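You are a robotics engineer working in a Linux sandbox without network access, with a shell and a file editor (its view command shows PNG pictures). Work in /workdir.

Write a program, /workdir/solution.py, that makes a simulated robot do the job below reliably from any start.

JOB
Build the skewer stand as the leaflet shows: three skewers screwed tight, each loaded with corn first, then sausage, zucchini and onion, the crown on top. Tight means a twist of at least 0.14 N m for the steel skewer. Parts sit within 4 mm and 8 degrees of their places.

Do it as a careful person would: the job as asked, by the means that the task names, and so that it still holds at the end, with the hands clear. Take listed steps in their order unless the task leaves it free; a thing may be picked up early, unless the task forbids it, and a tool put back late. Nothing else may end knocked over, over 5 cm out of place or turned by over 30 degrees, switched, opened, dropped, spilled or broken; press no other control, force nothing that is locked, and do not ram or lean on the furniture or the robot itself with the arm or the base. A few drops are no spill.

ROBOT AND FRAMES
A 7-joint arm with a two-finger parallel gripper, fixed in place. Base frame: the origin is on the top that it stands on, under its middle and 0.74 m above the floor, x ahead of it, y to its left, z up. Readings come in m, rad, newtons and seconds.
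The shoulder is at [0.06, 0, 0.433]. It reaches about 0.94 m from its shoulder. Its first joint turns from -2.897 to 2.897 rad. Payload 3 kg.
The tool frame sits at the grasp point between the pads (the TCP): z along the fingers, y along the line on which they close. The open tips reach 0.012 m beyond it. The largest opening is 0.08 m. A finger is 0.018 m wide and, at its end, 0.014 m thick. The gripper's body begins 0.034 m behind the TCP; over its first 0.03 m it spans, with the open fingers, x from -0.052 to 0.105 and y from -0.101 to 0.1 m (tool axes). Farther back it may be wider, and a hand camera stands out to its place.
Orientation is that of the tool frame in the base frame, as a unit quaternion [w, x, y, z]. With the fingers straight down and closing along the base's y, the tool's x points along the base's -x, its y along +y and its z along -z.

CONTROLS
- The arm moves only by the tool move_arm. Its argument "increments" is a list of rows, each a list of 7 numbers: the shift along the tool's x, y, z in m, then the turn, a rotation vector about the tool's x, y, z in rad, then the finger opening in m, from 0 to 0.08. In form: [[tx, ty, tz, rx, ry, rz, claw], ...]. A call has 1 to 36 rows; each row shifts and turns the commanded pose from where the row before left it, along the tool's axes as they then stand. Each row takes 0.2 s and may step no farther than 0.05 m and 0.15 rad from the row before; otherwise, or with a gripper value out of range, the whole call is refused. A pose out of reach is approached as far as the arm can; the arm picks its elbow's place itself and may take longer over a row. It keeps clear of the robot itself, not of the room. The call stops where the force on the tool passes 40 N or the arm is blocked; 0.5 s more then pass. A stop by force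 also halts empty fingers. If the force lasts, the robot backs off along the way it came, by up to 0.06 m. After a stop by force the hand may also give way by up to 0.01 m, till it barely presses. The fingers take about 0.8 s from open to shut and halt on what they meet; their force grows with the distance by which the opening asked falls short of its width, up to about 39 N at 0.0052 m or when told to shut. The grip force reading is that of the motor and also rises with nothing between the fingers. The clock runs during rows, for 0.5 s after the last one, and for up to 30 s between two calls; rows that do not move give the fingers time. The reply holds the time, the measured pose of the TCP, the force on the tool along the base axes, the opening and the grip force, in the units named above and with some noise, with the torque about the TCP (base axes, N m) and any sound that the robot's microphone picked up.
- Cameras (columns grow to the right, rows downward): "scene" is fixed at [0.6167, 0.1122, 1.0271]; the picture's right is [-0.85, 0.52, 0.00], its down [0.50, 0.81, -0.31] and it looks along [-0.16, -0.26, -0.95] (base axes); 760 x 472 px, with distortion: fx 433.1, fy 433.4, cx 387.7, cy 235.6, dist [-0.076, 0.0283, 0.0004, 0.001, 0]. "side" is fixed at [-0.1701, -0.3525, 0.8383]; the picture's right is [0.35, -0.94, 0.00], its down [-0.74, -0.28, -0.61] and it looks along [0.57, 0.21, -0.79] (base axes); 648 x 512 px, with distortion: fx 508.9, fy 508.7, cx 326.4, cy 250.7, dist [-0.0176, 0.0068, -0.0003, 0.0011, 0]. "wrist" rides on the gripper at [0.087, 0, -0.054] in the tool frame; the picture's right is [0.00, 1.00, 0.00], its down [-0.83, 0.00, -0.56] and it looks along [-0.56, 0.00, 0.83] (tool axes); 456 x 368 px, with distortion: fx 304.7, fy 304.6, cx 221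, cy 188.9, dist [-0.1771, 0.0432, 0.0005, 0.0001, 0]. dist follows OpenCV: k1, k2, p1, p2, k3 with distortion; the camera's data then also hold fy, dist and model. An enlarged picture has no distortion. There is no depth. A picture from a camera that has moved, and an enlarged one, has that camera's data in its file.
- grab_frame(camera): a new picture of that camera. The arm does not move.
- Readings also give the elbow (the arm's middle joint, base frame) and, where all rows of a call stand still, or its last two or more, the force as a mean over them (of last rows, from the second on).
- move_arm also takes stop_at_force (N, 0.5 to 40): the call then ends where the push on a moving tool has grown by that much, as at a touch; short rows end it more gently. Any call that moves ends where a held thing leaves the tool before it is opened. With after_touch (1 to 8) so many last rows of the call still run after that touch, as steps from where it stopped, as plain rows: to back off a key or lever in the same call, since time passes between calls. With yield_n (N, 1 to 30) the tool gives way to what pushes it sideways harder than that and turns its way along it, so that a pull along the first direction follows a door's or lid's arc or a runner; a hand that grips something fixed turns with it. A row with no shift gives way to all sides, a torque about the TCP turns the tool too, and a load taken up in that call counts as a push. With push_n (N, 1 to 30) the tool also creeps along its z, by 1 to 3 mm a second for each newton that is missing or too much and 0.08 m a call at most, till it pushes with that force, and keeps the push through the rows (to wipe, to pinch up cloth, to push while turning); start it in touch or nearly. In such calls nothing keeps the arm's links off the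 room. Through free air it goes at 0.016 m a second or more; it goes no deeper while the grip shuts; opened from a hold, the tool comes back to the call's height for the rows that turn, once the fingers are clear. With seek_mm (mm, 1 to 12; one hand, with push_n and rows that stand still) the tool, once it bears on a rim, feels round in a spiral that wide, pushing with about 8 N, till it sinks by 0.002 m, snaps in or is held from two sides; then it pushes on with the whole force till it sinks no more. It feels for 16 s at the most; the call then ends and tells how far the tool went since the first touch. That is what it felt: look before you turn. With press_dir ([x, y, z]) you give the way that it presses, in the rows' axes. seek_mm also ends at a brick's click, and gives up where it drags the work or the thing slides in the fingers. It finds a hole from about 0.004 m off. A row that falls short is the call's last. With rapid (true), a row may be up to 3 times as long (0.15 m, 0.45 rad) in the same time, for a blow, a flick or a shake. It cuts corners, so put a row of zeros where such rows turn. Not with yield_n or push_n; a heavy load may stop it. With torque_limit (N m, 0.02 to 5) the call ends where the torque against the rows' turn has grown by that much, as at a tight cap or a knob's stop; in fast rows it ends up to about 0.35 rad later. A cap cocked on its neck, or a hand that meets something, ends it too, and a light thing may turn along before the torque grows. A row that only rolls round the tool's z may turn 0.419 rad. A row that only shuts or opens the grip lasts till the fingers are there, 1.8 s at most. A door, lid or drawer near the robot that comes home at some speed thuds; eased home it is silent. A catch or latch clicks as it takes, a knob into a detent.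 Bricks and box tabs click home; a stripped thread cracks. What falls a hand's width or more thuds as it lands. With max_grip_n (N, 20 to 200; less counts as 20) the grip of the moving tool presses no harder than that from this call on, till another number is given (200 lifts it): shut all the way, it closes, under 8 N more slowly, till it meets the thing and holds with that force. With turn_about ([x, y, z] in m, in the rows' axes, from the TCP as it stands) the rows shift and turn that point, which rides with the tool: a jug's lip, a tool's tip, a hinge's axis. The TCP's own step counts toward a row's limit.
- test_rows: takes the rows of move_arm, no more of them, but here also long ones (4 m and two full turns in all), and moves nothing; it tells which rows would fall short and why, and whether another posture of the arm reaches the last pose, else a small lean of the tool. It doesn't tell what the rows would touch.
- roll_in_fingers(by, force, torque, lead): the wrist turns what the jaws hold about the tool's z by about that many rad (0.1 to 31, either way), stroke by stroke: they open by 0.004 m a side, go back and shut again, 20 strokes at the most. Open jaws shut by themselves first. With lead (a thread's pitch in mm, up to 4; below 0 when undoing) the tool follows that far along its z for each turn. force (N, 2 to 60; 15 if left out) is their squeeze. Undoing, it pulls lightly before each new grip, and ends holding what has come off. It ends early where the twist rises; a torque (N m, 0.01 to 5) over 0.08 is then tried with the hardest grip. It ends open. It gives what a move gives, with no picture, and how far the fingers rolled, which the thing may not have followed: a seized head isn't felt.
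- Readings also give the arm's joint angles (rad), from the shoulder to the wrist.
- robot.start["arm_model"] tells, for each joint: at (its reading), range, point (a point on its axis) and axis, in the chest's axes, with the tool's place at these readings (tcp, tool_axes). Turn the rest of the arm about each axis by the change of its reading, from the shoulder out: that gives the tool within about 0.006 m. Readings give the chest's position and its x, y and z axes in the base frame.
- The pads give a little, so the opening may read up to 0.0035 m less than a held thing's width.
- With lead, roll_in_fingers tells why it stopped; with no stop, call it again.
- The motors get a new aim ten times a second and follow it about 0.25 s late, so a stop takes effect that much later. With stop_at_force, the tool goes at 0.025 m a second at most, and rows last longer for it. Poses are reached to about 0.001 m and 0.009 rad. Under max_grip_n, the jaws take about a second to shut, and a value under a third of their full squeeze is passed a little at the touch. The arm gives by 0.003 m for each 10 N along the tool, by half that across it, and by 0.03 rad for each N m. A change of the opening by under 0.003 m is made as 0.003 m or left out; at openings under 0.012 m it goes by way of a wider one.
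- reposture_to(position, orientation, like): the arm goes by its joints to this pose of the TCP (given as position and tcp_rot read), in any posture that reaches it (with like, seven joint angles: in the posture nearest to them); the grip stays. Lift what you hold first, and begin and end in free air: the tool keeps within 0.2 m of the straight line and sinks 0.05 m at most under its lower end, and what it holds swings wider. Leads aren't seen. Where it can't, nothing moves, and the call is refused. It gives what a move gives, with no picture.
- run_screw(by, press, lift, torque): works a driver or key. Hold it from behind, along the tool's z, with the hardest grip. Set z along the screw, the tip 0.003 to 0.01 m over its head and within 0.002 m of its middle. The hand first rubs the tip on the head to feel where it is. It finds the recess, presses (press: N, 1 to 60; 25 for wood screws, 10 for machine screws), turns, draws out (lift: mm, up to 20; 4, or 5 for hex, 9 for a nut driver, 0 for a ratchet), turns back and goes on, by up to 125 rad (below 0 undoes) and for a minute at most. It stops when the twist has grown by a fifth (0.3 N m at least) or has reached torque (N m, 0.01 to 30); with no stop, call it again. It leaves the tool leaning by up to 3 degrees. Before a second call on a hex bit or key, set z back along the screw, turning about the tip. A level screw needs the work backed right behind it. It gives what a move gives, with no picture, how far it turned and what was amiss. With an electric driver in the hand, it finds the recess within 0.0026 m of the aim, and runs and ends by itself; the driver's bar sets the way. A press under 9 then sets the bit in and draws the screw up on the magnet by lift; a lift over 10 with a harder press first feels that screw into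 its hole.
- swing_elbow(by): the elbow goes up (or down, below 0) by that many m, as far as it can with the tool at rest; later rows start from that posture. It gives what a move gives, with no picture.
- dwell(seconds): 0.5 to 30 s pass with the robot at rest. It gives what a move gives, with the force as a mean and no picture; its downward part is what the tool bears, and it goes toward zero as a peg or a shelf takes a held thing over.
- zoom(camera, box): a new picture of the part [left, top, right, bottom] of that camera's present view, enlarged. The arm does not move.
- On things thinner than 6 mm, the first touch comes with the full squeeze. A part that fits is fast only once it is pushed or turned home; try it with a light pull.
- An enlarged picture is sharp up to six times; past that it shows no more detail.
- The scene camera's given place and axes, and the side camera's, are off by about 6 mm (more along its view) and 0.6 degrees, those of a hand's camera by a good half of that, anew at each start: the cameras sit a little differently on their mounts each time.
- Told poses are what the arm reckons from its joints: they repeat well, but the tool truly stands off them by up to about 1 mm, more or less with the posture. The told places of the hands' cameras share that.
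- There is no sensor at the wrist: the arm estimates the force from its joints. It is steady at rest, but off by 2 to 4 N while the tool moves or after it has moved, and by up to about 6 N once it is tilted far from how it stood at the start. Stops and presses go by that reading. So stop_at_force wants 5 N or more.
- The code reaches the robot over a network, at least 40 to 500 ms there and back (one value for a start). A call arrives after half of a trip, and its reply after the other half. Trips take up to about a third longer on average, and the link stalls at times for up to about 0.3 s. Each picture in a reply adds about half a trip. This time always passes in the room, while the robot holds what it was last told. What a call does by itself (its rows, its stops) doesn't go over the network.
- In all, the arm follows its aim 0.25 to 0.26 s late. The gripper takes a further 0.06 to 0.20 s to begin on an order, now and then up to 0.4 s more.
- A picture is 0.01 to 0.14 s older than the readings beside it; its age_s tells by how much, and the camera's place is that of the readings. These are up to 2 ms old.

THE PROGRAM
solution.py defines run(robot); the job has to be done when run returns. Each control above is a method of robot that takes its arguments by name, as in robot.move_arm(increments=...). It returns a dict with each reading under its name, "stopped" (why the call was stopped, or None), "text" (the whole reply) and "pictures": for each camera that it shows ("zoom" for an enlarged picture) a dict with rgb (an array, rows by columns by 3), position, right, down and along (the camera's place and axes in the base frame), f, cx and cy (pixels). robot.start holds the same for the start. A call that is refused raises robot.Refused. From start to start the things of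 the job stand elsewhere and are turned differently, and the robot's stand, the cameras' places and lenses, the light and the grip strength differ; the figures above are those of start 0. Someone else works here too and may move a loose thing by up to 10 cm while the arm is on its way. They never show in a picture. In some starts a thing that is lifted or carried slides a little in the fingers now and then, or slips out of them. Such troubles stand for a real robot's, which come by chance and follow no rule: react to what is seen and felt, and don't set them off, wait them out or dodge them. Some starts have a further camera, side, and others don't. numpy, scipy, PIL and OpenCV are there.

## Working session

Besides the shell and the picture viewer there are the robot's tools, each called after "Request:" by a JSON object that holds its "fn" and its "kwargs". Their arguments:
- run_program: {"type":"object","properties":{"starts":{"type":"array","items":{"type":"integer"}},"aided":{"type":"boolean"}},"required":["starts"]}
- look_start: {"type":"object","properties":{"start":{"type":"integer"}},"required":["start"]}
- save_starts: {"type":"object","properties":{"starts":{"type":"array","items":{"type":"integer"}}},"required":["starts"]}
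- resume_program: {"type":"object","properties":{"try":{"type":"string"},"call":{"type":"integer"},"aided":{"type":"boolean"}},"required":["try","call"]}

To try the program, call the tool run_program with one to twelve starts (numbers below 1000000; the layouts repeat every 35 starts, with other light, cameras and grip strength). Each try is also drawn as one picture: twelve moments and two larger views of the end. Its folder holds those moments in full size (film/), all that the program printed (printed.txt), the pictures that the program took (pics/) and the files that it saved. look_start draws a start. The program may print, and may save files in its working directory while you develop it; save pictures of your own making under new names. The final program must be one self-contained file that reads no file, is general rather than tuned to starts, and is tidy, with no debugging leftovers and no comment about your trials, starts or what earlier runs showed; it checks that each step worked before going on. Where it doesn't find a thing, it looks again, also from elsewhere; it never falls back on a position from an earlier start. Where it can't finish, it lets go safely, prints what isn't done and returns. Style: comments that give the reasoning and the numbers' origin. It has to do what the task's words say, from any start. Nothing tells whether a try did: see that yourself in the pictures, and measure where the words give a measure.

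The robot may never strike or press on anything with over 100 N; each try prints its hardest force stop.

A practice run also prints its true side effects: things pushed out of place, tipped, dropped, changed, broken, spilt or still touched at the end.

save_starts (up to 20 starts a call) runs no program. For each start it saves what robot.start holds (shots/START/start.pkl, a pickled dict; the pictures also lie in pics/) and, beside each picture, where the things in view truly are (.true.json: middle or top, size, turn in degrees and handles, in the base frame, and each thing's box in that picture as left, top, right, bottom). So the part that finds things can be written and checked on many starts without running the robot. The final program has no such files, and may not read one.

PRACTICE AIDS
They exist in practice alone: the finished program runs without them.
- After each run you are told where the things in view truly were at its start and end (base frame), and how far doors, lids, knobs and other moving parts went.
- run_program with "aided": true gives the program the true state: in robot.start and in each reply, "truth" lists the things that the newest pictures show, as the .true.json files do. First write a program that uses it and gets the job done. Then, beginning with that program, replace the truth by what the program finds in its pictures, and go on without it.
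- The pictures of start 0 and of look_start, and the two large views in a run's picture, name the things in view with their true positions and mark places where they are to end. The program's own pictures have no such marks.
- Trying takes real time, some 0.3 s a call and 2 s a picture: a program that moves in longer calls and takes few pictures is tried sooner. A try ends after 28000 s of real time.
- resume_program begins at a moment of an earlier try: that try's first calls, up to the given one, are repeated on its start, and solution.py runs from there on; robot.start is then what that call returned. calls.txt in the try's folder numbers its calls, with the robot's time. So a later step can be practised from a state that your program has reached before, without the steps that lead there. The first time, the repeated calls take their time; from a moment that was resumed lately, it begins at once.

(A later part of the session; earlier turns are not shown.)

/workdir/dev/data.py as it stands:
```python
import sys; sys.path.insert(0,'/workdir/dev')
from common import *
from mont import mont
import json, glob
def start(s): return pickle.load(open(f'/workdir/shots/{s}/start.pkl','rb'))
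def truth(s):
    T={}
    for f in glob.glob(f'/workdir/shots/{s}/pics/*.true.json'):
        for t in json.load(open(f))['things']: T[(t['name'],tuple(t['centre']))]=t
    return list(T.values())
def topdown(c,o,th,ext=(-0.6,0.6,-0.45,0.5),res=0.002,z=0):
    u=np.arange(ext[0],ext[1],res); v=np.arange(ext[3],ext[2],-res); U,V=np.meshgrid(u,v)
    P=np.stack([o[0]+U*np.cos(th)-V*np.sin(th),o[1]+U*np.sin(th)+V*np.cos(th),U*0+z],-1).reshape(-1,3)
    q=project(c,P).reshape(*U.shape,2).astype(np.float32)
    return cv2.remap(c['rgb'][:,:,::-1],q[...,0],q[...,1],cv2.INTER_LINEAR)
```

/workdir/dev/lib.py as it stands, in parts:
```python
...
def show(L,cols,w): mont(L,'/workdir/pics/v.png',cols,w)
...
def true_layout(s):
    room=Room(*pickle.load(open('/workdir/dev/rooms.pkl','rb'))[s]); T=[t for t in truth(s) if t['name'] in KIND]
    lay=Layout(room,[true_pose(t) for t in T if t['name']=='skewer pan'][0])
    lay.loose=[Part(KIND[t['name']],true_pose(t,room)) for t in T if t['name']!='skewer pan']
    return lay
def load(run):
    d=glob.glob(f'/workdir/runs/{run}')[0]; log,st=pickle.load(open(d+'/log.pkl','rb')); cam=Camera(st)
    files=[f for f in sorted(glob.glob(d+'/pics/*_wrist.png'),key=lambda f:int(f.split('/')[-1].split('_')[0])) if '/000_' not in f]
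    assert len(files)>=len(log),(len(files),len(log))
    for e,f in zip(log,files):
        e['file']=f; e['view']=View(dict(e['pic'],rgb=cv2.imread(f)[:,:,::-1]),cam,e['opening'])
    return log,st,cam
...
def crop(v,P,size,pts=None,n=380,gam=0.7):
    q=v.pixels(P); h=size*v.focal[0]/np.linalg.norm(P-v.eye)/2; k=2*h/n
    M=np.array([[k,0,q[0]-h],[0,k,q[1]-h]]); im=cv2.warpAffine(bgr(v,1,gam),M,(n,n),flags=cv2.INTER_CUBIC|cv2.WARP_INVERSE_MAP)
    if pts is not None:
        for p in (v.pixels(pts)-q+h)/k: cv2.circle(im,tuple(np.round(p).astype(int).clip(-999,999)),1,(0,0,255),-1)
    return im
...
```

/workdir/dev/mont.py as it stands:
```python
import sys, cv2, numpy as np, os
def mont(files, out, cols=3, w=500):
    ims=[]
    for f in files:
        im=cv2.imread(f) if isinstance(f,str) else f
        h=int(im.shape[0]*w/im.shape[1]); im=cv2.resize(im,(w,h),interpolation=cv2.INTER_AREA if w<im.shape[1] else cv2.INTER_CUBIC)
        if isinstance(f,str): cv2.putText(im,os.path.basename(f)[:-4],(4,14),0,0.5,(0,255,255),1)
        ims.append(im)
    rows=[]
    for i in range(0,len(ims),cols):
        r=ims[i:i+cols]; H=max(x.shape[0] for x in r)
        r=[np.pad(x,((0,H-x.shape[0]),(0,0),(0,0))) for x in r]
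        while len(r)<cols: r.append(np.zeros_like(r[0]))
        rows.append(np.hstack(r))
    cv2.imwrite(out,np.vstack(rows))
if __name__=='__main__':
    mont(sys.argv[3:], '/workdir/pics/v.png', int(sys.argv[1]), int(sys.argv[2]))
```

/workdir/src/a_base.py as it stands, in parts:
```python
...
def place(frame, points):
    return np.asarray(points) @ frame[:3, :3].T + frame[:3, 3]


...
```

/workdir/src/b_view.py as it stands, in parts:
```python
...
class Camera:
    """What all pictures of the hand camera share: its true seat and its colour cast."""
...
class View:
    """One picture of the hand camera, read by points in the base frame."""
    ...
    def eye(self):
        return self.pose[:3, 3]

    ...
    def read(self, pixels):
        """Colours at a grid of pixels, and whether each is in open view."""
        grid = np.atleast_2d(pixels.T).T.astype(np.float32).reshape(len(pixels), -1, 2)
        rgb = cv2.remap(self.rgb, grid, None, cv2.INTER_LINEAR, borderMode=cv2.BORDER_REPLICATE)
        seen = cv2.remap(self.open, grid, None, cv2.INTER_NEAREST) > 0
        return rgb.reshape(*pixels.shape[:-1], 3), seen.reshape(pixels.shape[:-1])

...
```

Request:
{"fn": "run_program", "kwargs": {"starts": [0,2,3,5,4,7,8,10], "aided": true}}

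```text
start 0: the program ran to its end; ended at 913 s after 492 calls; force stops 0; side effects: none; picture: runs/022_start0/film.png
truly, at the start (base frame, m): skewer pan middle [0.311, -0.214, 0.013], turned -178.0 degrees; corn wheel middle [0.707, -0.281, 0.014], turned -23.0 degrees; sausage slice middle [0.471, -0.276, 0.022], turned 126.0 degrees; zucchini slice middle [0.465, -0.035, 0.011], turned 60.0 degrees; onion slice middle [0.632, -0.387, 0.019], turned -56.0 degrees; corn wheel middle [0.524, 0.043, 0.014], turned 74.0 degrees; sausage slice middle [0.675, -0.047, 0.013], turned -151.0 degrees; zucchini slice middle [0.236, -0.06, 0.011], turned 119.0 degrees; onion slice middle [0.615, -0.163, 0.021], turned 67.0 degrees; corn wheel middle [0.481, -0.198, 0.023], turned 106.0 degrees; sausage slice middle [0.385, -0.068, 0.013], turned 84.0 degrees; zucchini slice middle [0.325, -0.352, 0.011], turned 179.0 degrees; onion slice middle [0.573, -0.042, 0.012], turned -84.0 degrees; skewer crown middle [0.102, -0.22, 0.017], turned 171.0 degrees; steel skewer middle [0.259, -0.351, 0.078], turned -152.0 degrees; steel skewer middle [0.13, -0.308, 0.078], turned -179.0 degrees
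truly, at the end (base frame, m): skewer pan middle [0.313, -0.214, 0.013], turned -179.0 degrees; corn wheel middle [0.349, -0.204, 0.046], turned -82.0 degrees; sausage slice middle [0.314, -0.268, 0.073], turned -126.0 degrees; zucchini slice middle [0.314, -0.268, 0.097], turned 135.0 degrees; onion slice middle [0.349, -0.205, 0.12], turned -131.0 degrees; corn wheel middle [0.277, -0.206, 0.046], turned 52.0 degrees; sausage slice middle [0.349, -0.204, 0.073], turned 143.0 degrees; zucchini slice middle [0.276, -0.206, 0.097], turned 0.0 degrees; onion slice middle [0.313, -0.268, 0.12], turned -171.0 degrees; corn wheel middle [0.313, -0.268, 0.046], turned -111.0 degrees; sausage slice middle [0.276, -0.206, 0.073], turned 42.0 degrees; zucchini slice middle [0.349, -0.204, 0.097], turned -173.0 degrees; onion slice middle [0.277, -0.206, 0.12], turned -91.0 degrees; skewer crown middle [0.312, -0.236, 0.149], turned -179.0 degrees; steel skewer middle [0.349, -0.204, 0.092], turned -32.0 degrees; steel skewer middle [0.276, -0.205, 0.092], turned -79.0 degrees
Trying again: the zucchini is not where it was

start 2: the program ran to its end; ended at 837 s after 383 calls; force stops 0; side effects: none; picture: runs/022_start2/film.png
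truly, at the start (base frame, m): skewer pan middle [0.42, 0.047, 0.013], turned -135.0 degrees; corn wheel middle [0.63, 0.393, 0.014], turned -60.0 degrees; sausage slice middle [0.826, 0.053, 0.013], turned -176.0 degrees; zucchini slice middle [0.599, 0.282, 0.02], turned 29.0 degrees; onion slice middle [0.678, 0.197, 0.021], turned -118.0 degrees; corn wheel middle [0.607, 0.064, 0.023], turned 179.0 degrees; sausage slice middle [0.293, 0.243, 0.013], turned 33.0 degrees; zucchini slice middle [0.526, 0.435, 0.011], turned 20.0 degrees; onion slice middle [0.541, 0.237, 0.021], turned 38.0 degrees; corn wheel middle [0.286, 0.005, 0.014], turned 133.0 degrees; sausage slice middle [0.47, -0.088, 0.013], turned -176.0 degrees; zucchini slice middle [0.548, 0.142, 0.02], turned 17.0 degrees; onion slice middle [0.733, 0.285, 0.012], turned -179.0 degrees; skewer crown middle [0.327, -0.081, 0.017], turned -123.0 degrees; steel skewer middle [0.409, -0.12, 0.078], turned -120.0 degrees; steel skewer middle [0.35, -0.183, 0.078], turned -138.0 degrees
truly, at the end (base frame, m): skewer pan middle [0.419, 0.047, 0.013], turned -135.0 degrees; corn wheel middle [0.439, 0.08, 0.046], turned 52.0 degrees; sausage slice middle [0.826, 0.053, 0.013], turned -176.0 degrees; zucchini slice middle [0.599, 0.282, 0.02], turned 29.0 degrees; onion slice middle [0.678, 0.197, 0.021], turned -118.0 degrees; corn wheel middle [0.458, 0.01, 0.046], turned 156.0 degrees; sausage slice middle [0.387, 0.028, 0.073], turned -20.0 degrees; zucchini slice middle [0.526, 0.435, 0.011], turned 20.0 degrees; onion slice middle [0.541, 0.237, 0.021], turned 38.0 degrees; corn wheel middle [0.387, 0.028, 0.046], turned 178.0 degrees; sausage slice middle [0.456, 0.009, 0.073], turned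 -4.0 degrees; zucchini slice middle [0.548, 0.142, 0.02], turned 17.0 degrees; onion slice middle [0.733, 0.285, 0.012], turned -179.0 degrees; skewer crown middle [0.327, -0.081, 0.017], turned -123.0 degrees; steel skewer middle [0.438, 0.079, 0.092], turned 17.0 degrees; steel skewer middle [0.457, 0.009, 0.092], turned -67.0 degrees
Trying again: there is no way to grip the sausage
Trying again: there is no way to grip the sausage
Trying again: there is no way to grip the sausage
Trying again: there is no way to grip the sausage
Trying again: there is no way to grip the sausage
Trying again: there is no way to grip the sausage
Trying again: there is no way to grip the sausage
Trying again: there is no way to grip the sausage
Stopped: there is no way to grip the sausage

start 3: the program ran to its end; ended at 930 s after 478 calls; force stops 0; side effects: none; picture: runs/022_start3/film.png
truly, at the start (base frame, m): skewer pan middle [0.28, -0.313, 0.013], turned 180.0 degrees; corn wheel middle [0.591, -0.26, 0.023], turned -168.0 degrees; sausage slice middle [0.471, -0.379, 0.022], turned 180.0 degrees; zucchini slice middle [0.673, -0.431, 0.011], turned -149.0 degrees; onion slice middle [0.587, -0.433, 0.021], turned 38.0 degrees; corn wheel middle [0.286, -0.161, 0.014], turned 100.0 degrees; sausage slice middle [0.609, -0.574, 0.013], turned -57.0 degrees; zucchini slice middle [0.553, -0.339, 0.02], turned 68.0 degrees; onion slice middle [0.418, -0.219, 0.021], turned 123.0 degrees; corn wheel middle [0.368, -0.044, 0.014], turned 117.0 degrees; sausage slice middle [0.681, -0.305, 0.013], turned -16.0 degrees; zucchini slice middle [0.657, -0.161, 0.011], turned -7.0 degrees; onion slice middle [0.254, -0.452, 0.012], turned -110.0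 degrees; skewer crown middle [0.075, -0.235, 0.017], turned 180.0 degrees; steel skewer middle [0.114, -0.416, 0.078], turned -167.0 degrees; steel skewer middle [0.074, -0.466, 0.078], turned 169.0 degrees
truly, at the end (base frame, m): skewer pan middle [0.28, -0.313, 0.013], turned -180.0 degrees; corn wheel middle [0.317, -0.303, 0.046], turned 43.0 degrees; sausage slice middle [0.244, -0.304, 0.073], turned 173.0 degrees; zucchini slice middle [0.316, -0.303, 0.097], turned -35.0 degrees; onion slice middle [0.317, -0.303, 0.12], turned -21.0 degrees; corn wheel middle [0.244, -0.303, 0.046], turned 137.0 degrees; sausage slice middle [0.316, -0.303, 0.073], turned 93.0 degrees; zucchini slice middle [0.244, -0.304, 0.097], turned -73.0 degrees; onion slice middle [0.244, -0.303, 0.12], turned -4.0 degrees; corn wheel middle [0.281, -0.366, 0.046], turned -123.0 degrees; sausage slice middle [0.281, -0.366, 0.073], turned 57.0 degrees; zucchini slice middle [0.281, -0.366, 0.097], turned 84.0 degrees; onion slice middle [0.281, -0.366, 0.12], turned -104.0 degrees; skewer crown middle [0.281, -0.335, 0.149], turned -179.0 degrees; steel skewer middle [0.281, -0.366, 0.092], turned 43.0 degrees; steel skewer middle [0.317, -0.303, 0.092], turned -101.0 degrees
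Trying again: stopped in row 4: the held thing left the tool; the commanded pose is now the measured one

start 5: the program ran to its end; ended at 971 s after 489 calls; force stops 0; side effects: none; picture: runs/022_start5/film.png
truly, at the start (base frame, m): skewer pan middle [0.322, 0.11, 0.013], turned -141.0 degrees; corn wheel middle [0.694, 0.416, 0.014], turned 125.0 degrees; sausage slice middle [0.779, 0.318, 0.013], turned -66.0 degrees; zucchini slice middle [0.506, 0.055, 0.011], turned 131.0 degrees; onion slice middle [0.663, 0.339, 0.021], turned 91.0 degrees; corn wheel middle [0.389, 0.481, 0.014], turned 3.0 degrees; sausage slice middle [0.452, 0.285, 0.022], turned -24.0 degrees; zucchini slice middle [0.787, 0.159, 0.011], turned 64.0 degrees; onion slice middle [0.666, 0.19, 0.021], turned -131.0 degrees; corn wheel middle [0.485, 0.436, 0.014], turned 30.0 degrees; sausage slice middle [0.496, 0.232, 0.022], turned 128.0 degrees; zucchini slice middle [0.528, 0.322, 0.02], turned -168.0 degrees; onion slice middle [0.597, 0.107, 0.021], turned -155.0 degrees; skewer crown middle [0.37, -0.281, 0.017], turned -174.0 degrees; steel skewer middle [0.406, -0.018, 0.078], turned -127.0 degrees; steel skewer middle [0.283, -0.043, 0.078], turned -118.0 degrees
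truly, at the end (base frame, m): skewer pan middle [0.321, 0.111, 0.013], turned -142.0 degrees; corn wheel middle [0.344, 0.141, 0.046], turned -54.0 degrees; sausage slice middle [0.344, 0.14, 0.073], turned 112.0 degrees; zucchini slice middle [0.33, 0.269, 0.011], turned 111.0 degrees; onion slice middle [0.663, 0.339, 0.021], turned 91.0 degrees; corn wheel middle [0.287, 0.096, 0.046], turned 4.0 degrees; sausage slice middle [0.286, 0.096, 0.073], turned 5.0 degrees; zucchini slice middle [0.787, 0.159, 0.011], turned 64.0 degrees; onion slice middle [0.666, 0.19, 0.021], turned -131.0 degrees; corn wheel middle [0.353, 0.069, 0.046], turned 31.0 degrees; sausage slice middle [0.354, 0.069, 0.073], turned 91.0 degrees; zucchini slice middle [0.528, 0.322, 0.02], turned -168.0 degrees; onion slice middle [0.597, 0.107, 0.021], turned -155.0 degrees; skewer crown middle [0.37, -0.281, 0.017], turned -174.0 degrees; steel skewer middle [0.343, 0.141, 0.092], turned -24.0 degrees; steel skewer middle [0.354, 0.069, 0.092], turned -31.0 degrees
Trying again: the zucchini cannot be approached
Trying again: there is no way to put the zucchini on
Trying again: the zucchini cannot be approached
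Trying again: there is no way to put the zucchini on
Trying again: the zucchini cannot be approached
Trying again: there is no way to grip the zucchini
Trying again: there is no way to grip the zucchini
Trying again: there is no way to grip the zucchini
Stopped: there is no way to grip the zucchini

start 4: the program ran to its end; ended at 1129 s after 547 calls; force stops 0; side effects: none; picture: runs/022_start4/film.png
truly, at the start (base frame, m): skewer pan middle [0.338, -0.161, 0.013], turned -175.0 degrees; corn wheel middle [0.637, -0.101, 0.023], turned 162.0 degrees; sausage slice middle [0.713, 0.029, 0.013], turned 1.0 degrees; zucchini slice middle [0.388, 0.113, 0.011], turned -152.0 degrees; onion slice middle [0.632, -0.18, 0.021], turned -58.0 degrees; corn wheel middle [0.66, 0.093, 0.014], turned 164.0 degrees; sausage slice middle [0.393, -0.309, 0.013], turned -150.0 degrees; zucchini slice middle [0.674, -0.423, 0.011], turned 129.0 degrees; onion slice middle [0.725, -0.293, 0.012], turned 150.0 degrees; corn wheel middle [0.591, -0.369, 0.014], turned 54.0 degrees; sausage slice middle [0.722, -0.147, 0.013], turned -32.0 degrees; zucchini slice middle [0.328, 0.02, 0.011], turned -71.0 degrees; onion slice middle [0.614, -0.277, 0.021], turned 96.0 degrees; skewer crown middle [0.174, -0.194, 0.017], turned 172.0 degrees; steel skewer middle [0.26, -0.306, 0.078], turned -151.0 degrees; steel skewer middle [0.191, -0.279, 0.078], turned -165.0 degrees
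truly, at the end (base frame, m): skewer pan middle [0.337, -0.161, 0.013], turned -175.0 degrees; corn wheel middle [0.3, -0.156, 0.046], turned -134.0 degrees; sausage slice middle [0.342, -0.215, 0.073], turned 95.0 degrees; zucchini slice middle [0.341, -0.214, 0.097], turned 153.0 degrees; onion slice middle [0.3, -0.155, 0.12], turned -2.0 degrees; corn wheel middle [0.342, -0.214, 0.046], turned -79.0 degrees; sausage slice middle [0.3, -0.156, 0.073], turned -98.0 degrees; zucchini slice middle [0.372, -0.148, 0.097], turned -143.0 degrees; onion slice middle [0.372, -0.149, 0.12], turned -174.0 degrees; corn wheel middle [0.373, -0.149, 0.046], turned 47.0 degrees; sausage slice middle [0.372, -0.148, 0.073], turned 92.0 degrees; zucchini slice middle [0.301, -0.155, 0.097], turned -68.0 degrees; onion slice middle [0.342, -0.214, 0.12], turned 135.0 degrees; skewer crown middle [0.338, -0.183, 0.149], turned -175.0 degrees; steel skewer middle [0.342, -0.214, 0.092], turned -79.0 degrees; steel skewer middle [0.3, -0.155, 0.092], turned -80.0 degrees
Trying again: the skewer has slid in the fingers
Trying again: stopped in row 6: the held thing left the tool; the commanded pose is now the measured one
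Trying again: stopped in row 4: the held thing left the tool; the commanded pose is now the measured one

start 7: the program ran to its end; ended at 943 s after 481 calls; force stops 0; side effects: none; picture: runs/022_start7/film.png
truly, at the start (base frame, m): skewer pan middle [0.312, -0.311, 0.013], turned -176.0 degrees; corn wheel middle [0.71, -0.324, 0.014], turned 106.0 degrees; sausage slice middle [0.548, -0.409, 0.022], turned 176.0 degrees; zucchini slice middle [0.578, -0.225, 0.02], turned 131.0 degrees; onion slice middle [0.48, -0.308, 0.021], turned 100.0 degrees; corn wheel middle [0.668, -0.093, 0.014], turned 138.0 degrees; sausage slice middle [0.314, -0.452, 0.013], turned -112.0 degrees; zucchini slice middle [0.388, -0.127, 0.011], turned -93.0 degrees; onion slice middle [0.717, -0.45, 0.012], turned 117.0 degrees; corn wheel middle [0.506, -0.111, 0.014], turned -91.0 degrees; sausage slice middle [0.209, -0.448, 0.013], turned -98.0 degrees; zucchini slice middle [0.467, -0.393, 0.02], turned 113.0 degrees; onion slice middle [0.647, -0.533, 0.012], turned 161.0 degrees; skewer crown middle [0.119, -0.296, 0.017], turned 175.0 degrees; steel skewer middle [0.172, -0.394, 0.078], turned -176.0 degrees; steel skewer middle [0.104, -0.421, 0.078], turned -179.0 degrees
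truly, at the end (base frame, m): skewer pan middle [0.312, -0.312, 0.013], turned -177.0 degrees; corn wheel middle [0.348, -0.3, 0.046], turned -17.0 degrees; sausage slice middle [0.347, -0.3, 0.073], turned 96.0 degrees; zucchini slice middle [0.275, -0.304, 0.097], turned 126.0 degrees; onion slice middle [0.274, -0.304, 0.12], turned 133.0 degrees; corn wheel middle [0.315, -0.366, 0.046], turned -105.0 degrees; sausage slice middle [0.315, -0.365, 0.073], turned -107.0 degrees; zucchini slice middle [0.347, -0.301, 0.097], turned 20.0 degrees; onion slice middle [0.347, -0.3, 0.12], turned 166.0 degrees; corn wheel middle [0.275, -0.305, 0.046], turned -125.0 degrees; sausage slice middle [0.275, -0.304, 0.073], turned -13.0 degrees; zucchini slice middle [0.315, -0.365, 0.097], turned -93.0 degrees; onion slice middle [0.315, -0.365, 0.12], turned -77.0 degrees; skewer crown middle [0.314, -0.334, 0.149], turned -176.0 degrees; steel skewer middle [0.315, -0.365, 0.092], turned -16.0 degrees; steel skewer middle [0.348, -0.3, 0.092], turned 33.0 degrees
Trying again: the zucchini is not where it was

start 8: the program ran to its end; ended at 1092 s after 558 calls; force stops 0; side effects: none; picture: runs/022_start8/film.png
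truly, at the start (base frame, m): skewer pan middle [0.289, 0.331, 0.013], turned -92.0 degrees; corn wheel middle [0.281, 0.576, 0.023], turned -10.0 degrees; sausage slice middle [0.139, 0.598, 0.013], turned -38.0 degrees; zucchini slice middle [0.434, 0.728, 0.011], turned -8.0 degrees; onion slice middle [0.143, 0.684, 0.012], turned 34.0 degrees; corn wheel middle [0.313, 0.504, 0.023], turned -83.0 degrees; sausage slice middle [0.314, 0.733, 0.013], turned 137.0 degrees; zucchini slice middle [0.055, 0.601, 0.011], turned 6.0 degrees; onion slice middle [0.438, 0.601, 0.021], turned -59.0 degrees; corn wheel middle [0.086, 0.507, 0.014], turned 0.0 degrees; sausage slice middle [0.43, 0.329, 0.013], turned -61.0 degrees; zucchini slice middle [0.076, 0.389, 0.011], turned 105.0 degrees; onion slice middle [0.409, 0.472, 0.021], turned 126.0 degrees; skewer crown middle [0.229, 0.107, 0.017], turned -93.0 degrees; steel skewer middle [0.422, 0.182, 0.078], turned -107.0 degrees; steel skewer middle [0.354, 0.053, 0.078], turned -85.0 degrees
truly, at the end (base frame, m): skewer pan middle [0.289, 0.331, 0.013], turned -92.0 degrees; corn wheel middle [0.28, 0.368, 0.046], turned 18.0 degrees; sausage slice middle [0.343, 0.33, 0.073], turned 107.0 degrees; zucchini slice middle [0.281, 0.368, 0.097], turned 113.0 degrees; onion slice middle [0.343, 0.33, 0.12], turned 152.0 degrees; corn wheel middle [0.342, 0.33, 0.046], turned -17.0 degrees; sausage slice middle [0.28, 0.368, 0.073], turned -115.0 degrees; zucchini slice middle [0.343, 0.329, 0.097], turned 141.0 degrees; onion slice middle [0.281, 0.369, 0.12], turned -121.0 degrees; corn wheel middle [0.278, 0.295, 0.046], turned 168.0 degrees; sausage slice middle [0.278, 0.295, 0.073], turned -25.0 degrees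; zucchini slice middle [0.278, 0.295, 0.097], turned -48.0 degrees; onion slice middle [0.279, 0.296, 0.12], turned -18.0 degrees; skewer crown middle [0.311, 0.331, 0.149], turned -92.0 degrees; steel skewer middle [0.281, 0.368, 0.092], turned 117.0 degrees; steel skewer middle [0.278, 0.295, 0.092], turned 65.0 degrees
Trying again: stopped in row 6: the held thing left the tool; the commanded pose is now the measured one
Trying again: the sausage has slid in the fingers

start 10: the program ran to its end; ended at 881 s after 468 calls; force stops 0; side effects: none; picture: runs/022_start10/film.png
truly, at the start (base frame, m): skewer pan middle [0.344, -0.277, 0.013], turned -178.0 degrees; corn wheel middle [0.602, -0.073, 0.014], turned -136.0 degrees; sausage slice middle [0.376, -0.409, 0.013], turned -92.0 degrees; zucchini slice middle [0.705, -0.192, 0.011], turned 113.0 degrees; onion slice middle [0.669, -0.509, 0.012], turned 5.0 degrees; corn wheel middle [0.606, -0.152, 0.023], turned -95.0 degrees; sausage slice middle [0.621, -0.329, 0.022], turned 60.0 degrees; zucchini slice middle [0.72, -0.304, 0.011], turned 83.0 degrees; onion slice middle [0.494, -0.087, 0.012], turned 22.0 degrees; corn wheel middle [0.382, -0.097, 0.014], turned -57.0 degrees; sausage slice middle [0.605, -0.481, 0.013], turned -65.0 degrees; zucchini slice middle [0.597, -0.221, 0.02], turned -25.0 degrees; onion slice middle [0.529, -0.321, 0.021], turned -90.0 degrees; skewer crown middle [0.113, -0.178, 0.017], turned -156.0 degrees; steel skewer middle [0.202, -0.4, 0.078], turned -165.0 degrees; steel skewer middle [0.134, -0.356, 0.078], turned -152.0 degrees
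truly, at the end (base frame, m): skewer pan middle [0.344, -0.276, 0.013], turned -179.0 degrees; corn wheel middle [0.345, -0.329, 0.046], turned 1.0 degrees; sausage slice middle [0.307, -0.267, 0.073], turned -26.0 degrees; zucchini slice middle [0.345, -0.329, 0.097], turned -159.0 degrees; onion slice middle [0.38, -0.265, 0.12], turned 74.0 degrees; corn wheel middle [0.381, -0.265, 0.046], turned -79.0 degrees; sausage slice middle [0.346, -0.329, 0.073], turned -179.0 degrees; zucchini slice middle [0.38, -0.265, 0.097], turned -176.0 degrees; onion slice middle [0.308, -0.267, 0.12], turned -23.0 degrees; corn wheel middle [0.307, -0.267, 0.046], turned -100.0 degrees; sausage slice middle [0.38, -0.265, 0.073], turned -115.0 degrees; zucchini slice middle [0.308, -0.267, 0.097], turned 13.0 degrees; onion slice middle [0.346, -0.33, 0.12], turned 39.0 degrees; skewer crown middle [0.344, -0.298, 0.149], turned -178.0 degrees; steel skewer middle [0.38, -0.265, 0.092], turned 58.0 degrees; steel skewer middle [0.307, -0.267, 0.092], turned -1.0 degrees
```

```bash
cd /workdir; cat /tmp/t9.txt | grep -v "\[\]"; cat > dev/brief.sh <<'E'
#!/bin/bash
# the unusual lines of a run's traces
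for d in /workdir/runs/$1; do echo "== $(basename $d) $(tail -1 $d/trace.txt) pecks: $(awk '/SCREW_ON|LOAD/{if(n>1)printf "%s:%d ",k,n; n=0;k=$2$3} /sink off/{n++} END{if(n>1)printf "%s:%d",k,n}' $d/trace.txt) twist: $(grep -o 'twist -\?[0-9]\.[0-9]* felt [A-Za-z0-9.]*' $d/trace.txt | cut -c7- | tr '\n' ';')"
grep -B${2:-0} -A${3:-0} ">>\|left the tool\|blocked\|limit at" $d/trace.txt | cut -c1-175; done
E
chmod +x dev/brief.sh; dev/brief.sh '022_*' | grep "=="; dev/brief.sh '022_start[0348]' 4 3
```

```text
2 ['sausage r0.768 c[0.091 0.163] NONE'] 20s
10 ['sausage r0.517 c[0.228 0.398] g7 lean0.15'] 14s
11 ['sausage r0.791 c[0.132 0.178] g7 lean0.75', 'crown r0.265 c[0.402 0.682] g30 lean0.45 REGRIP'] 9s
12 ['sausage r0.799 c[0.246 0.053] g4 lean0.30', 'onion r0.795 c[0.104 0.176] NONE'] 13s
13 ['onion r0.489 c[0.212 0.501] g3 lean0.15'] 16s
14 ['onion r0.805 c[0.089 0.189] NONE'] 9s
16 ['onion r0.774 c[0.148 0.176] g5 lean0.00'] 12s
17 ['onion r0.780 c[0.102 0.165] g3 lean0.15'] 14s
18 ['sausage r0.759 c[0.104 0.177] g7 lean0.00'] 17s
19 ['crown r0.158 c[0.514 0.653] g18 lean0.75 REGRIP'] 11s
22 ['zucchini r0.543 c[0.237 0.361] g4 lean0.75'] 16s
24 ['onion r0.472 c[0.233 0.35 ] g4 lean0.75'] 17s
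25 ['zucchini r0.799 c[0.103 0.181] NONE'] 12s
26 ['zucchini r0.814 c[0.076 0.186] NONE'] 13s
29 ['onion r0.794 c[0.072 0.175] NONE'] 11s
30 ['onion r0.801 c[0.106 0.19 ] NONE'] 13s
32 ['corn r0.774 c[0.093 0.158] g8 lean0.60'] 14s
33 ['crown r0.200 c[0.403 0.651] g13 lean0.45 REGRIP'] 9s
== 022_start0 492/913 END real 784 cpu 50 pecks: SCREW_ON0:2  twist: 0.08 felt 5.5;0.08 felt False;0.06 felt 5.9;
== 022_start10 468/881 END real 791 cpu 37 pecks: SCREW_ON2:2 LOADzucchini:3  twist: -0.00 felt 10.5;0.11 felt 9.3;0.19 felt 2.0;
== 022_start2 383/837 END real 698 cpu 64 pecks:  twist: 0.20 felt 3.1;0.09 felt 7.5;0.06 felt False;
== 022_start3 478/930 END real 799 cpu 42 pecks:  twist: 0.10 felt 2.3;0.24 felt 1.6;0.14 felt 1.7;
== 022_start4 547/1129 END real 925 cpu 55 pecks:  twist: 0.25 felt False;0.20 felt 2.7;0.01 felt 6.6;
== 022_start5 489/971 END real 812 cpu 52 pecks: SCREW_ON2:7 SCREW_ON1:2  twist: 0.16 felt 7.0;0.15 felt 3.0;0.04 felt False;
== 022_start7 481/943 END real 794 cpu 36 pecks:  twist: 0.15 felt False;0.01 felt 6.6;0.14 felt False;
== 022_start8 558/1092 END real 937 cpu 41 pecks: SCREW_ON2:2 LOADcorn:4 LOADzucchini:2 LOADzucchini:3  twist: 0.24 felt 4.2;0.17 felt False;-0.06 felt 6.4;
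== 022_start0 492/913 END real 784 cpu 50 pecks: SCREW_ON0:2  twist: 0.08 felt 5.5;0.08 felt False;0.06 felt 5.9;
366/706   held o 0.0412 ref-est [-0.  -0.3 -0.3] now-ref [ 0.1 -0.1 -0.2] 0.2 deg s0.88 true-est [0.1 0.1 1.6] tilt 0
371/714   sink off [-0.1  0.5] -> [ 0.4 -0.3] z 0.1297
373/716 LOAD zucchini 1
378/732   locate 2 zucchini False [ 0.325 -0.352 -0.002] tilt 0 true-est [-50.3  12.6   1.9] tilt 0
>> Trying again: the zucchini is not where it was
387/743   follow_pan [ 0.  -0.5] -0.10 deg true-est [0.4 0.2 0. ] tilt 0
387/743 LOAD zucchini 1
388/746   reposture from [ 0.2  -0.56 -0.92  2.62 -0.55  0.96  0.12]
== 022_start3 478/930 END real 799 cpu 42 pecks:  twist: 0.10 felt 2.3;0.24 felt 1.6;0.14 felt 1.7;
164/377   twist 0.24 felt 1.6 [-0.47  0.32 -0.72  2.38  0.82  1.04  0.19]
164/377 SCREW_ON 1
169/383   locate 2 skewer True [ 0.074 -0.465  0.   ] tilt 0 true-est [ 0.1 -0.8  0. ] tilt 0
169/383   plan gap 30 lean 0.00 r 0.47 twist -24 q3 -0.83
173/388   ! stopped in row 4: the held thing left the tool z 0.1946 F [-0.8, 1.7, 0.7]
>> Trying again: stopped in row 4: the held thing left the tool; the commanded pose is now the measured one
186/413   follow_pan [0.3 0.1] -0.04 deg true-est [-0.6  0.2 -0. ] tilt 0
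186/413 SCREW_ON 1
191/419   locate 2 skewer True [ 0.072 -0.466  0.   ] tilt 0 true-est [0.5 0.6 0. ] tilt 0
== 022_start4 547/1129 END real 925 cpu 55 pecks:  twist: 0.25 felt False;0.20 felt 2.7;0.01 felt 6.6;
123/305 SCREW_ON 0
128/314   locate 2 skewer True [ 0.026 -0.181  0.   ] tilt 0 true-est [ 233.6 -124.9    0. ] tilt 0
128/314   plan gap 30 lean 0.75 r 0.18 twist 11 q3 -0.81
135/327   held o 0.0054 ref-est [-0. -0.  0.] now-ref [-0. -0.  0.] 0.0 deg s0.00 true-est [-40.8  60.  -20.3] tilt 0
>> Trying again: the skewer has slid in the fingers
144/340   follow_pan [ 0.2 -0.1] 0.03 deg true-est [0.4 0.  0. ] tilt 0
144/340 SET_DOWN
148/347   ! stopped in row 1: touch z 0.1359 F [0.8, 0.4, 1.0]
--
442/962   sink off [-0.1  0.3] -> [ 0.5 -0.3] z 0.1293
444/964 LOAD onion 0
449/971   locate 2 onion True [ 0.613 -0.276  0.007] tilt 0 true-est [ 1.1 -0.7  1.9] tilt 0
449/971   plan gap 30 lean 0.00 r 0.62 twist 154 q3 -0.24
453/978   ! stopped in row 6: the held thing left the tool z 0.2083 F [1.6, -1.7, -0.9]
>> Trying again: stopped in row 6: the held thing left the tool; the commanded pose is now the measured one
464/995   follow_pan [ 0.3 -0.5] 0.04 deg true-est [ 0.6 -0.1  0. ] tilt 0
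464/995 LOAD onion 0
469/1002   locate 2 onion True [ 0.613 -0.266  0.006] tilt 0 true-est [ 0.8 -0.6  2.5] tilt 0
--
506/1061   sink off [ 0.2 -0.5] -> [0.4 0.5] z 0.1272
508/1064 LOAD crown None
513/1074   locate 2 crown True [ 0.174 -0.183 -0.   ] tilt 0 true-est [ -9.9 -15.    0.5] tilt 0
513/1074   plan gap 25 lean 0.60 r 0.22 twist -40 q3 -0.23
517/1080   ! stopped in row 4: the held thing left the tool z 0.1146 F [0.9, -2.2, -1.3]
>> Trying again: stopped in row 4: the held thing left the tool; the commanded pose is now the measured one
528/1097   follow_pan [-0.4 -0.5] -0.01 deg true-est [0.6 0.  0. ] tilt 0
528/1097 LOAD crown None
533/1107   locate 2 crown True [ 0.172 -0.196 -0.   ] tilt 0 true-est [-10.3 -15.5   0.1] tilt 0
== 022_start8 558/1092 END real 937 cpu 41 pecks: SCREW_ON2:2 LOADcorn:4 LOADzucchini:2 LOADzucchini:3  twist: 0.24 felt 4.2;0.17 felt False;-0.06 felt 6.4;
225/550   twist -0.06 felt 6.4 [ 1.46  0.36 -0.36  2.21 -0.05  1.13 -0.5 ]
225/550 LOAD corn 2
230/557   locate 2 corn True [ 0.086  0.507 -0.   ] tilt 0 true-est [-0.2  0.1  0.4] tilt 0
230/557   plan gap 30 lean 0.00 r 0.51 twist 3 q3 -0.08
234/564   ! stopped in row 6: the held thing left the tool heard: thud z 0.2102 F [-0.9, -0.2, 0.3]
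>> Trying again: stopped in row 6: the held thing left the tool; the commanded pose is now the measured one
245/580   follow_pan [-0.1  0.1] -0.14 deg true-est [-0.6 -1.   0. ] tilt 0
245/580 LOAD corn 2
251/593   locate 2 corn True [ 0.095  0.507 -0.001] tilt 0 true-est [-0.9 -1.1  0.6] tilt 0
--
361/772 LOAD sausage 1
366/781   locate 2 sausage True [ 0.315  0.734 -0.001] tilt 0 true-est [-0.6 -0.7  0.6] tilt 0
366/781   plan gap 10 lean 0.30 r 0.78 twist 34 q3 0.01
373/792   held o 0.0294 ref-est [0.1 0.2 0.1] now-ref [ 0.1 -0.   0.2] 0.6 deg s0.12 true-est [-0.3 -0.4 -6.3] tilt 1
>> Trying again: the sausage has slid in the fingers
382/805   follow_pan [0.2 0.2] 0.02 deg true-est [-0.6 -1.1  0. ] tilt 0
382/805 SET_DOWN
386/813   ! stopped in row 1: touch z 0.0238 F [-1.2, 0.9, 0.5]
```

```bash
cd /workdir; grep -n "" runs/022_start5/trace.txt | sed -n '/LOAD zucchini/,$p' | cut -c1-170 | head -36; sed -n '/SCREW_ON 2/,/TIGHTEN 2/p' runs/022_start5/trace.txt | grep -v touch | cut -c1-150; cat dev/t10.py dev/t11.py | head -60
```

```text
93:366/791 LOAD zucchini 2
94:372/805   locate 2 zucchini True [ 0.506  0.055 -0.003] tilt 0 true-est [0.2 0.3 3. ] tilt 0
95:>> Trying again: the zucchini cannot be approached
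96:387/825   follow_pan [-0.1 -0.5] -0.21 deg true-est [ 1.2 -0.2  0. ] tilt 0
97:387/825 LOAD zucchini 2
98:392/831   locate 2 zucchini True [ 0.506  0.055 -0.002] tilt 0 true-est [0.1 0.1 1.7] tilt 0
99:392/831   plan gap 25 lean 0.00 r 0.45 twist -15 q3 0.01
100:>> Trying again: there is no way to put the zucchini on
101:404/849   follow_pan [0.3 0.2] 0.01 deg true-est [ 0.8 -0.4  0. ] tilt 0
102:404/849 SET_DOWN
103:408/855   ! stopped in row 1: touch z 0.017 F [-2.2, -1.3, 3.7]
104:410/858 LOAD zucchini 2
105:415/867   locate 2 zucchini True [ 0.33   0.27  -0.002] tilt 0 true-est [-0.3 -0.6  2.2] tilt 0
106:>> Trying again: the zucchini cannot be approached
107:430/888   follow_pan [-0.5 -0. ] 0.04 deg true-est [ 1.3 -0.4  0. ] tilt 0
108:430/888 LOAD zucchini 2
109:435/893   locate 2 zucchini True [ 0.33   0.269 -0.002] tilt 0 true-est [-0.3 -0.3  1.8] tilt 0
110:435/893   plan gap 23 lean 0.00 r 0.38 twist -75 q3 -0.07
111:>> Trying again: there is no way to put the zucchini on
112:447/911   follow_pan [ 0.3 -0.3] -0.16 deg true-est [ 1.  -0.1  0. ] tilt 0
113:447/911 SET_DOWN
114:451/918   ! stopped in row 1: touch z 0.0174 F [-1.4, -0.1, 0.2]
115:453/921 LOAD zucchini 2
116:458/929   locate 2 zucchini True [ 0.329  0.269 -0.003] tilt 0 true-est [ 0.6 -0.3  2.7] tilt 0
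117:>> Trying again: the zucchini cannot be approached
118:473/950   follow_pan [-0.  0.] 0.12 deg true-est [ 1.  -0.1  0. ] tilt 0
119:473/950 LOAD zucchini 2
120:>> Trying again: there is no way to grip the zucchini
121:481/960   follow_pan [-0.   0.2] -0.06 deg true-est [ 1.1 -0.3  0. ] tilt 0
122:481/960 LOAD zucchini 2
123:>> Trying again: there is no way to grip the zucchini
124:489/971   follow_pan [-0.1 -0.1] 0.11 deg true-est [ 1.2 -0.2  0. ] tilt 0
125:489/971 LOAD zucchini 2
126:>> Trying again: there is no way to grip the zucchini
127:>> Stopped: there is no way to grip the zucchini
128:489/971 END real 812 cpu 52
58/90 SCREW_ON 2
63/98   locate 2 skewer True [ 0.235 -0.132  0.   ] tilt 0 true-est [47.8 88.7  0. ] tilt 0
63/98   plan gap 27 lean 0.60 r 0.22 twist -1 q3 0.24
70/110   held o 0.0056 ref-est [-0.1  0.2 -0.1] now-ref [ 0.7 -0.1  0.5] 0.0 deg s0.97 true-est [  -4.1 -137.6  -31.9] tilt 0
72/113   sink off [-0.1  0.2] -> [-0.5 -0.1] z 0.0250
74/115   held o 0.0056 ref-est [-0.1  0.1 -0.1] now-ref [-0.   0.3 -0. ] 0.0 deg s0.87 true-est [  -3.1 -137.9  -32.3] tilt 0
76/118   sink off [-0.  -0.2] -> [-0.   1.4] z 0.0249
78/120   held o 0.0056 ref-est [-0.1  0.1 -0.1] now-ref [-0.1  0.3 -0. ] 0.0 deg s0.93 true-est [  -3.4 -136.7  -32.2] tilt 0
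83/125   sink off [0.3 0.3] -> [-0.1  0.3] z 0.0249
85/126   held o 0.0056 ref-est [-0.1  0.1 -0.1] now-ref [-0.   0.2 -0. ] 0.0 deg s0.93 true-est [  -4.4 -138.4  -32.3] tilt 0
90/132   sink off [-0.3 -0.2] -> [-0.7  1.1] z 0.0248
92/134   held o 0.0056 ref-est [-0.1  0.1 -0.1] now-ref [-0.   0.2 -0. ] 0.0 deg s0.90 true-est [  -3.5 -136.9  -32.5] tilt 0
97/139   sink off [0.6 0.2] -> [0.2 0.1] z 0.0248
99/140   held o 0.0056 ref-est [-0.1  0.1 -0.1] now-ref [-0.  0. -0.] 0.0 deg s0.80 true-est [  -5.2 -138.2  -32.5] tilt 0
101/144   sink off [0.1 0.1] -> [-0.2  0.9] z 0.0248
103/146   held o 0.0056 ref-est [-0.1  0.1 -0.1] now-ref [-0.1  0.1 -0. ] 0.0 deg s0.86 true-est [  -3.  -138.5  -32.2] tilt 0
106/151   sink off [-0.1  0.2] -> [-1.  -1.2] z 0.0167
118/246   skewer []
118/246 TIGHTEN 2
from lib import *
import time
for s in map(int,sys.argv[1:]):
    lay=true_layout(s); lay.stacks=[['skewer'] for k in range(3)]; lay.loose=[p for p in lay.loose if p.kind!='skewer']
    for kind in FOODS:
        for p in sorted([p for p in lay.loose if p.kind==kind],key=lambda p:apart(p.spot,SHOULDER)):
            pl=lay.plan_take(p,pose())
            if not pl or pl[0].gap<0.005:
                w=GRIPS[kind][1]; best={}
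                for roll in (0,0.09,-0.09,0.18,-0.18):
                  for off,op in ((0,w+0.014),((0.08-w)/2-0.005,0.08),(-(0.08-w)/2+0.005,0.08)):
                    for pitch in np.arange(-0.75,0.91,0.15):
                        for short in (0,0.005*np.sign(pitch)):
                            h=max(0.018,0.003+0.012*np.cos(pitch)+0.01*abs(np.sin(pitch))+(op/2+0.015)*abs(np.sin(roll)))
                            grip=pose((short,off,h))@pose(turn=(roll,0,0))@FINGERS_DOWN@pose(turn=(0,pitch,0))
                            paths=ways_out(p.pose@YAWS@grip); g=lay.gaps(paths,op,without=p); k=g.argmax()
                            key=(abs(roll),off!=0)
                            if g[k]>best.get(key,(-9,))[0]: best[key]=(g[k],pitch,Posture(paths[k,:1]).twist[0],Posture(paths[k,:1]).span[0])
                l=place(inverse(lay.room.corner),p.spot)
                print(s,kind[:3],f'r{apart(p.spot,SHOULDER):.2f}({l[0]:.3f},{l[1]:.3f})',' | '.join(f'{k[0]}{"o" if k[1] else " "} g{v[0]*1e3:.0f} p{np.degrees(v[1]):.0f} t{np.degrees(v[2]):.0f}' for k,v in best.items()),flush=True)
            lay.loose.remove(p)
from lib import *
import time
for s in map(int,sys.argv[1:]):
    lay=true_layout(s); lay.stacks=[['skewer'] for k in range(3)]; lay.loose=[p for p in lay.loose if p.kind!='skewer']
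    for kind in FOODS:
        for p in sorted([p for p in lay.loose if p.kind==kind],key=lambda p:apart(p.spot,SHOULDER)):
            pl=lay.plan_take(p,pose())
            if not pl or pl[0].gap<0.005:
                F=FOODS[kind]; best={}
                for roll in (0,0.15,-0.15):
                  for d in (0,F.radius-0.009):
                    for side in (-1,1):
                      for pitch in np.arange(-0.6,0.76,0.15):
                            low=0.012*np.cos(pitch)+0.009*abs(np.sin(pitch))
                            grip=pose((0,-side*d,F.height))@pose(turn=(side*roll,0,0))@pose((0,-side*0.047,low))@FINGERS_DOWN@pose(turn=(0,pitch,0))
                            paths=ways_out(p.pose@YAWS@grip); g=lay.gaps(paths,0.08,without=p); k=g.argmax()
                            key=(roll,d!=0)
                            if g[k]>best.get(key,(-9,))[0]: best[key]=(g[k],pitch,Posture(paths[k,:1]).twist[0],Posture(paths[k,:1]).span[0])
                l=place(inverse(lay.room.corner),p.spot)
                print(s,kind[:3],f'r{apart(p.spot,SHOULDER):.2f}({l[0]:.3f},{l[1]:.3f})',' | '.join(f'{k[0]}{"d" if k[1] else " "} g{v[0]*1e3:.0f} p{np.degrees(v[1]):.0f} t{np.degrees(v[2]):.0f}' for k,v in best.items()),flush=True)
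            lay.loose.remove(p)
```

```bash
cd /workdir/dev; (OMP_NUM_THREADS=1 python3 t11.py 2 12 14 25 26 29 30 > /tmp/t11.txt 2>&1 &); cat > t35.py <<'E'
exec(open('lib.py').read())
L=[]
for s in (26,14,2,29):
    f=glob.glob(f'/workdir/shots/{s}/pics/*scene.png')[0]; j=json.load(open(f[:-4]+'.json')); j['rgb']=cv2.imread(f)[:,:,::-1]; j.setdefault('f',j.get('fx'))
    cam=Camera.__new__(Camera); cam.seat=np.eye(4); cam.error=np.eye(4); cam.doubt=0; cam.wood=np.zeros(2); v=View(j,cam,0.08); lay=true_layout(s)
    L.append(crop(v,place(lay.room.corner,(0.12,0.22,0.05)),0.55,n=440))
show(L,4,440)
E
OMP_NUM_THREADS=1 python3 t35.py; ls ../runs/022_start2/film
```

```text
00_0s.png
01_21s.png
02_62s.png
03_88s.png
04_116s.png
05_184s.png
06_239s.png
07_351s.png
08_439s.png
09_552s.png
10_761s.png
11_837s.png
```

View /workdir/pics/v.png

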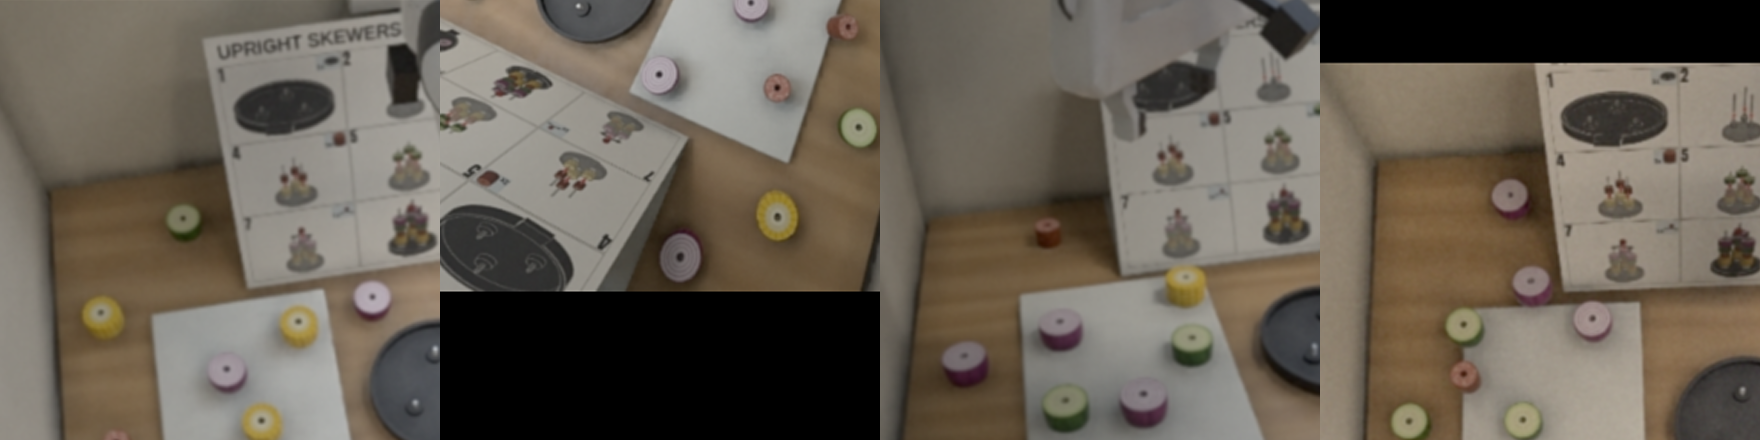

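```bash
cd /workdir/dev; cat /tmp/t11.txt | tail -3; sed -i 's/lay.plan_take(p,pose())/lay.plan_take(p,pose(),lambda h:True)/' t11.py t10.py; (OMP_NUM_THREADS=1 python3 t10.py 2 12 14 25 26 29 30 17 13 24 > /tmp/t10.txt 2>&1 &); OMP_NUM_THREADS=1 python3 t11.py 2 12 14 25 26 29 30 17 13 24; sleep 45; cat /tmp/t10.txt
```

```text
  File "/workdir/dev/t11.py", line 7, in <module>
    pl=lay.plan_take(p,pose())
TypeError: Layout.plan_take() missing 1 required positional argument: 'suits'
2 sau r0.77(0.091,0.163) 0  g26 p0 t8 | 0d g30 p0 t-165 | 0.15  g30 p0 t0 | 0.15d g30 p0 t-0 | -0.15  g19 p0 t-166 | -0.15d g22 p0 t-166
12 sau r0.80(0.246,0.053) 0  g30 p43 t172 | 0d g27 p43 t-63 | 0.15  g26 p-26 t12 | 0.15d g29 p43 t-50 | -0.15  g30 p-26 t13 | -0.15d g27 p-34 t54
12 oni r0.80(0.104,0.176) 0  g27 p0 t21 | 0d g30 p0 t20 | 0.15  g30 p0 t15 | 0.15d g27 p-9 t-10 | -0.15  g10 p43 t81 | -0.15d g26 p0 t33
14 oni r0.80(0.089,0.189) 0  g-7 p9 t-166 | 0d g10 p0 t27 | 0.15  g3 p0 t21 | 0.15d g16 p0 t13 | -0.15  g-14 p-9 t36 | -0.15d g-9 p-9 t36
25 zuc r0.80(0.103,0.181) 0  g7 p-9 t26 | 0d g13 p9 t-172 | 0.15  g16 p9 t-170 | 0.15d g18 p-9 t0 | -0.15  g2 p-9 t32 | -0.15d g7 p-9 t40
26 zuc r0.81(0.076,0.186) 0  g-3 p-9 t19 | 0d g4 p9 t-170 | 0.15  g8 p9 t-168 | 0.15d g13 p9 t-169 | -0.15  g-19 p43 t97 | -0.15d g-6 p-9 t32
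29 oni r0.79(0.072,0.175) 0  g14 p43 t94 | 0d g20 p0 t17 | 0.15  g26 p0 t-168 | 0.15d g30 p0 t-170 | -0.15  g10 p43 t81 | -0.15d g16 p-34 t-78
30 oni r0.80(0.106,0.190) 0  g13 p0 t31 | 0d g19 p9 t42 | 0.15  g23 p9 t29 | 0.15d g30 p9 t28 | -0.15  g-5 p-9 t48 | -0.15d g5 p0 t50
17 oni r0.78(0.102,0.165) 0  g27 p0 t18 | 0d g30 p0 t17 | 0.15  g30 p0 t11 | 0.15d g21 p0 t2 | -0.15  g21 p0 t24 | -0.15d g29 p0 t23
13 oni r0.49(0.212,0.501) 0  g21 p9 t-28 | 0d g26 p9 t-27 | 0.15  g24 p9 t-13 | 0.15d g30 p9 t-11 | -0.15  g20 p0 t17 | -0.15d g22 p9 t-36
24 oni r0.47(0.233,0.350) 0  g30 p0 t-45 | 0d g30 p-9 t-66 | 0.15  g22 p9 t-9 | 0.15d g12 p0 t-53 | -0.15  g30 p0 t-16 | -0.15d g30 p0 t-27
2 sau r0.77(0.091,0.163) 0  g-0 p0 t-169 | 0o g12 p0 t-170 | 0.09  g4 p26 t64 | 0.09o g17 p0 t-167 | 0.18  g8 p34 t54 | 0.18o g22 p0 t-172
12 sau r0.80(0.246,0.053) 0  g7 p-9 t12 | 0o g11 p-26 t9 | 0.09  g10 p-26 t14 | 0.09o g17 p43 t169 | 0.18  g14 p52 t164 | 0.18o g20 p43 t157
12 oni r0.80(0.104,0.176) 0  g-2 p52 t71 | 0o g0 p43 t73 | 0.09  g2 p43 t70 | 0.09o g10 p-9 t-104 | 0.18  g6 p34 t66 | 0.18o g5 p43 t57
14 oni r0.80(0.089,0.189) 0  g-30 p52 t74 | 0o g-30 p52 t71 | 0.09  g-25 p43 t74 | 0.09o g-18 p9 t-167 | 0.18  g-19 p9 t-170 | 0.18o g-14 p9 t-171
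25 zuc r0.80(0.103,0.181) 0  g-13 p52 t73 | 0o g-10 p9 t-169 | 0.09  g-10 p43 t71 | 0.09o g-4 p-9 t-102 | 0.18  g-1 p9 t-167 | 0.18o g4 p9 t-169
26 zuc r0.81(0.076,0.186) 0  g-43 p52 t77 | 0o g-30 p52 t73 | 0.09  g-33 p17 t-168 | 0.09o g-24 p43 t72 | 0.18  g-28 p17 t-173 | 0.18o g-9 p9 t-166
29 oni r0.79(0.072,0.175) 0  g-14 p-34 t-96 | 0o g-6 p52 t74 | 0.09  g-8 p34 t74 | 0.09o g-3 p43 t73 | 0.18  g0 p34 t64 | 0.18o g2 p0 t-167
30 oni r0.80(0.106,0.190) 0  g-10 p43 t80 | 0o g-14 p52 t76 | 0.09  g-7 p-34 t-102 | 0.09o g-8 p-17 t-101 | 0.18  g-2 p52 t59 | 0.18o g-3 p-9 t-104
17 oni r0.78(0.102,0.165) 0  g-1 p34 t77 | 0o g6 p52 t64 | 0.09  g7 p34 t68 | 0.09o g12 p0 t-171 | 0.18  g15 p0 t-166 | 0.18o g22 p0 t-168
```

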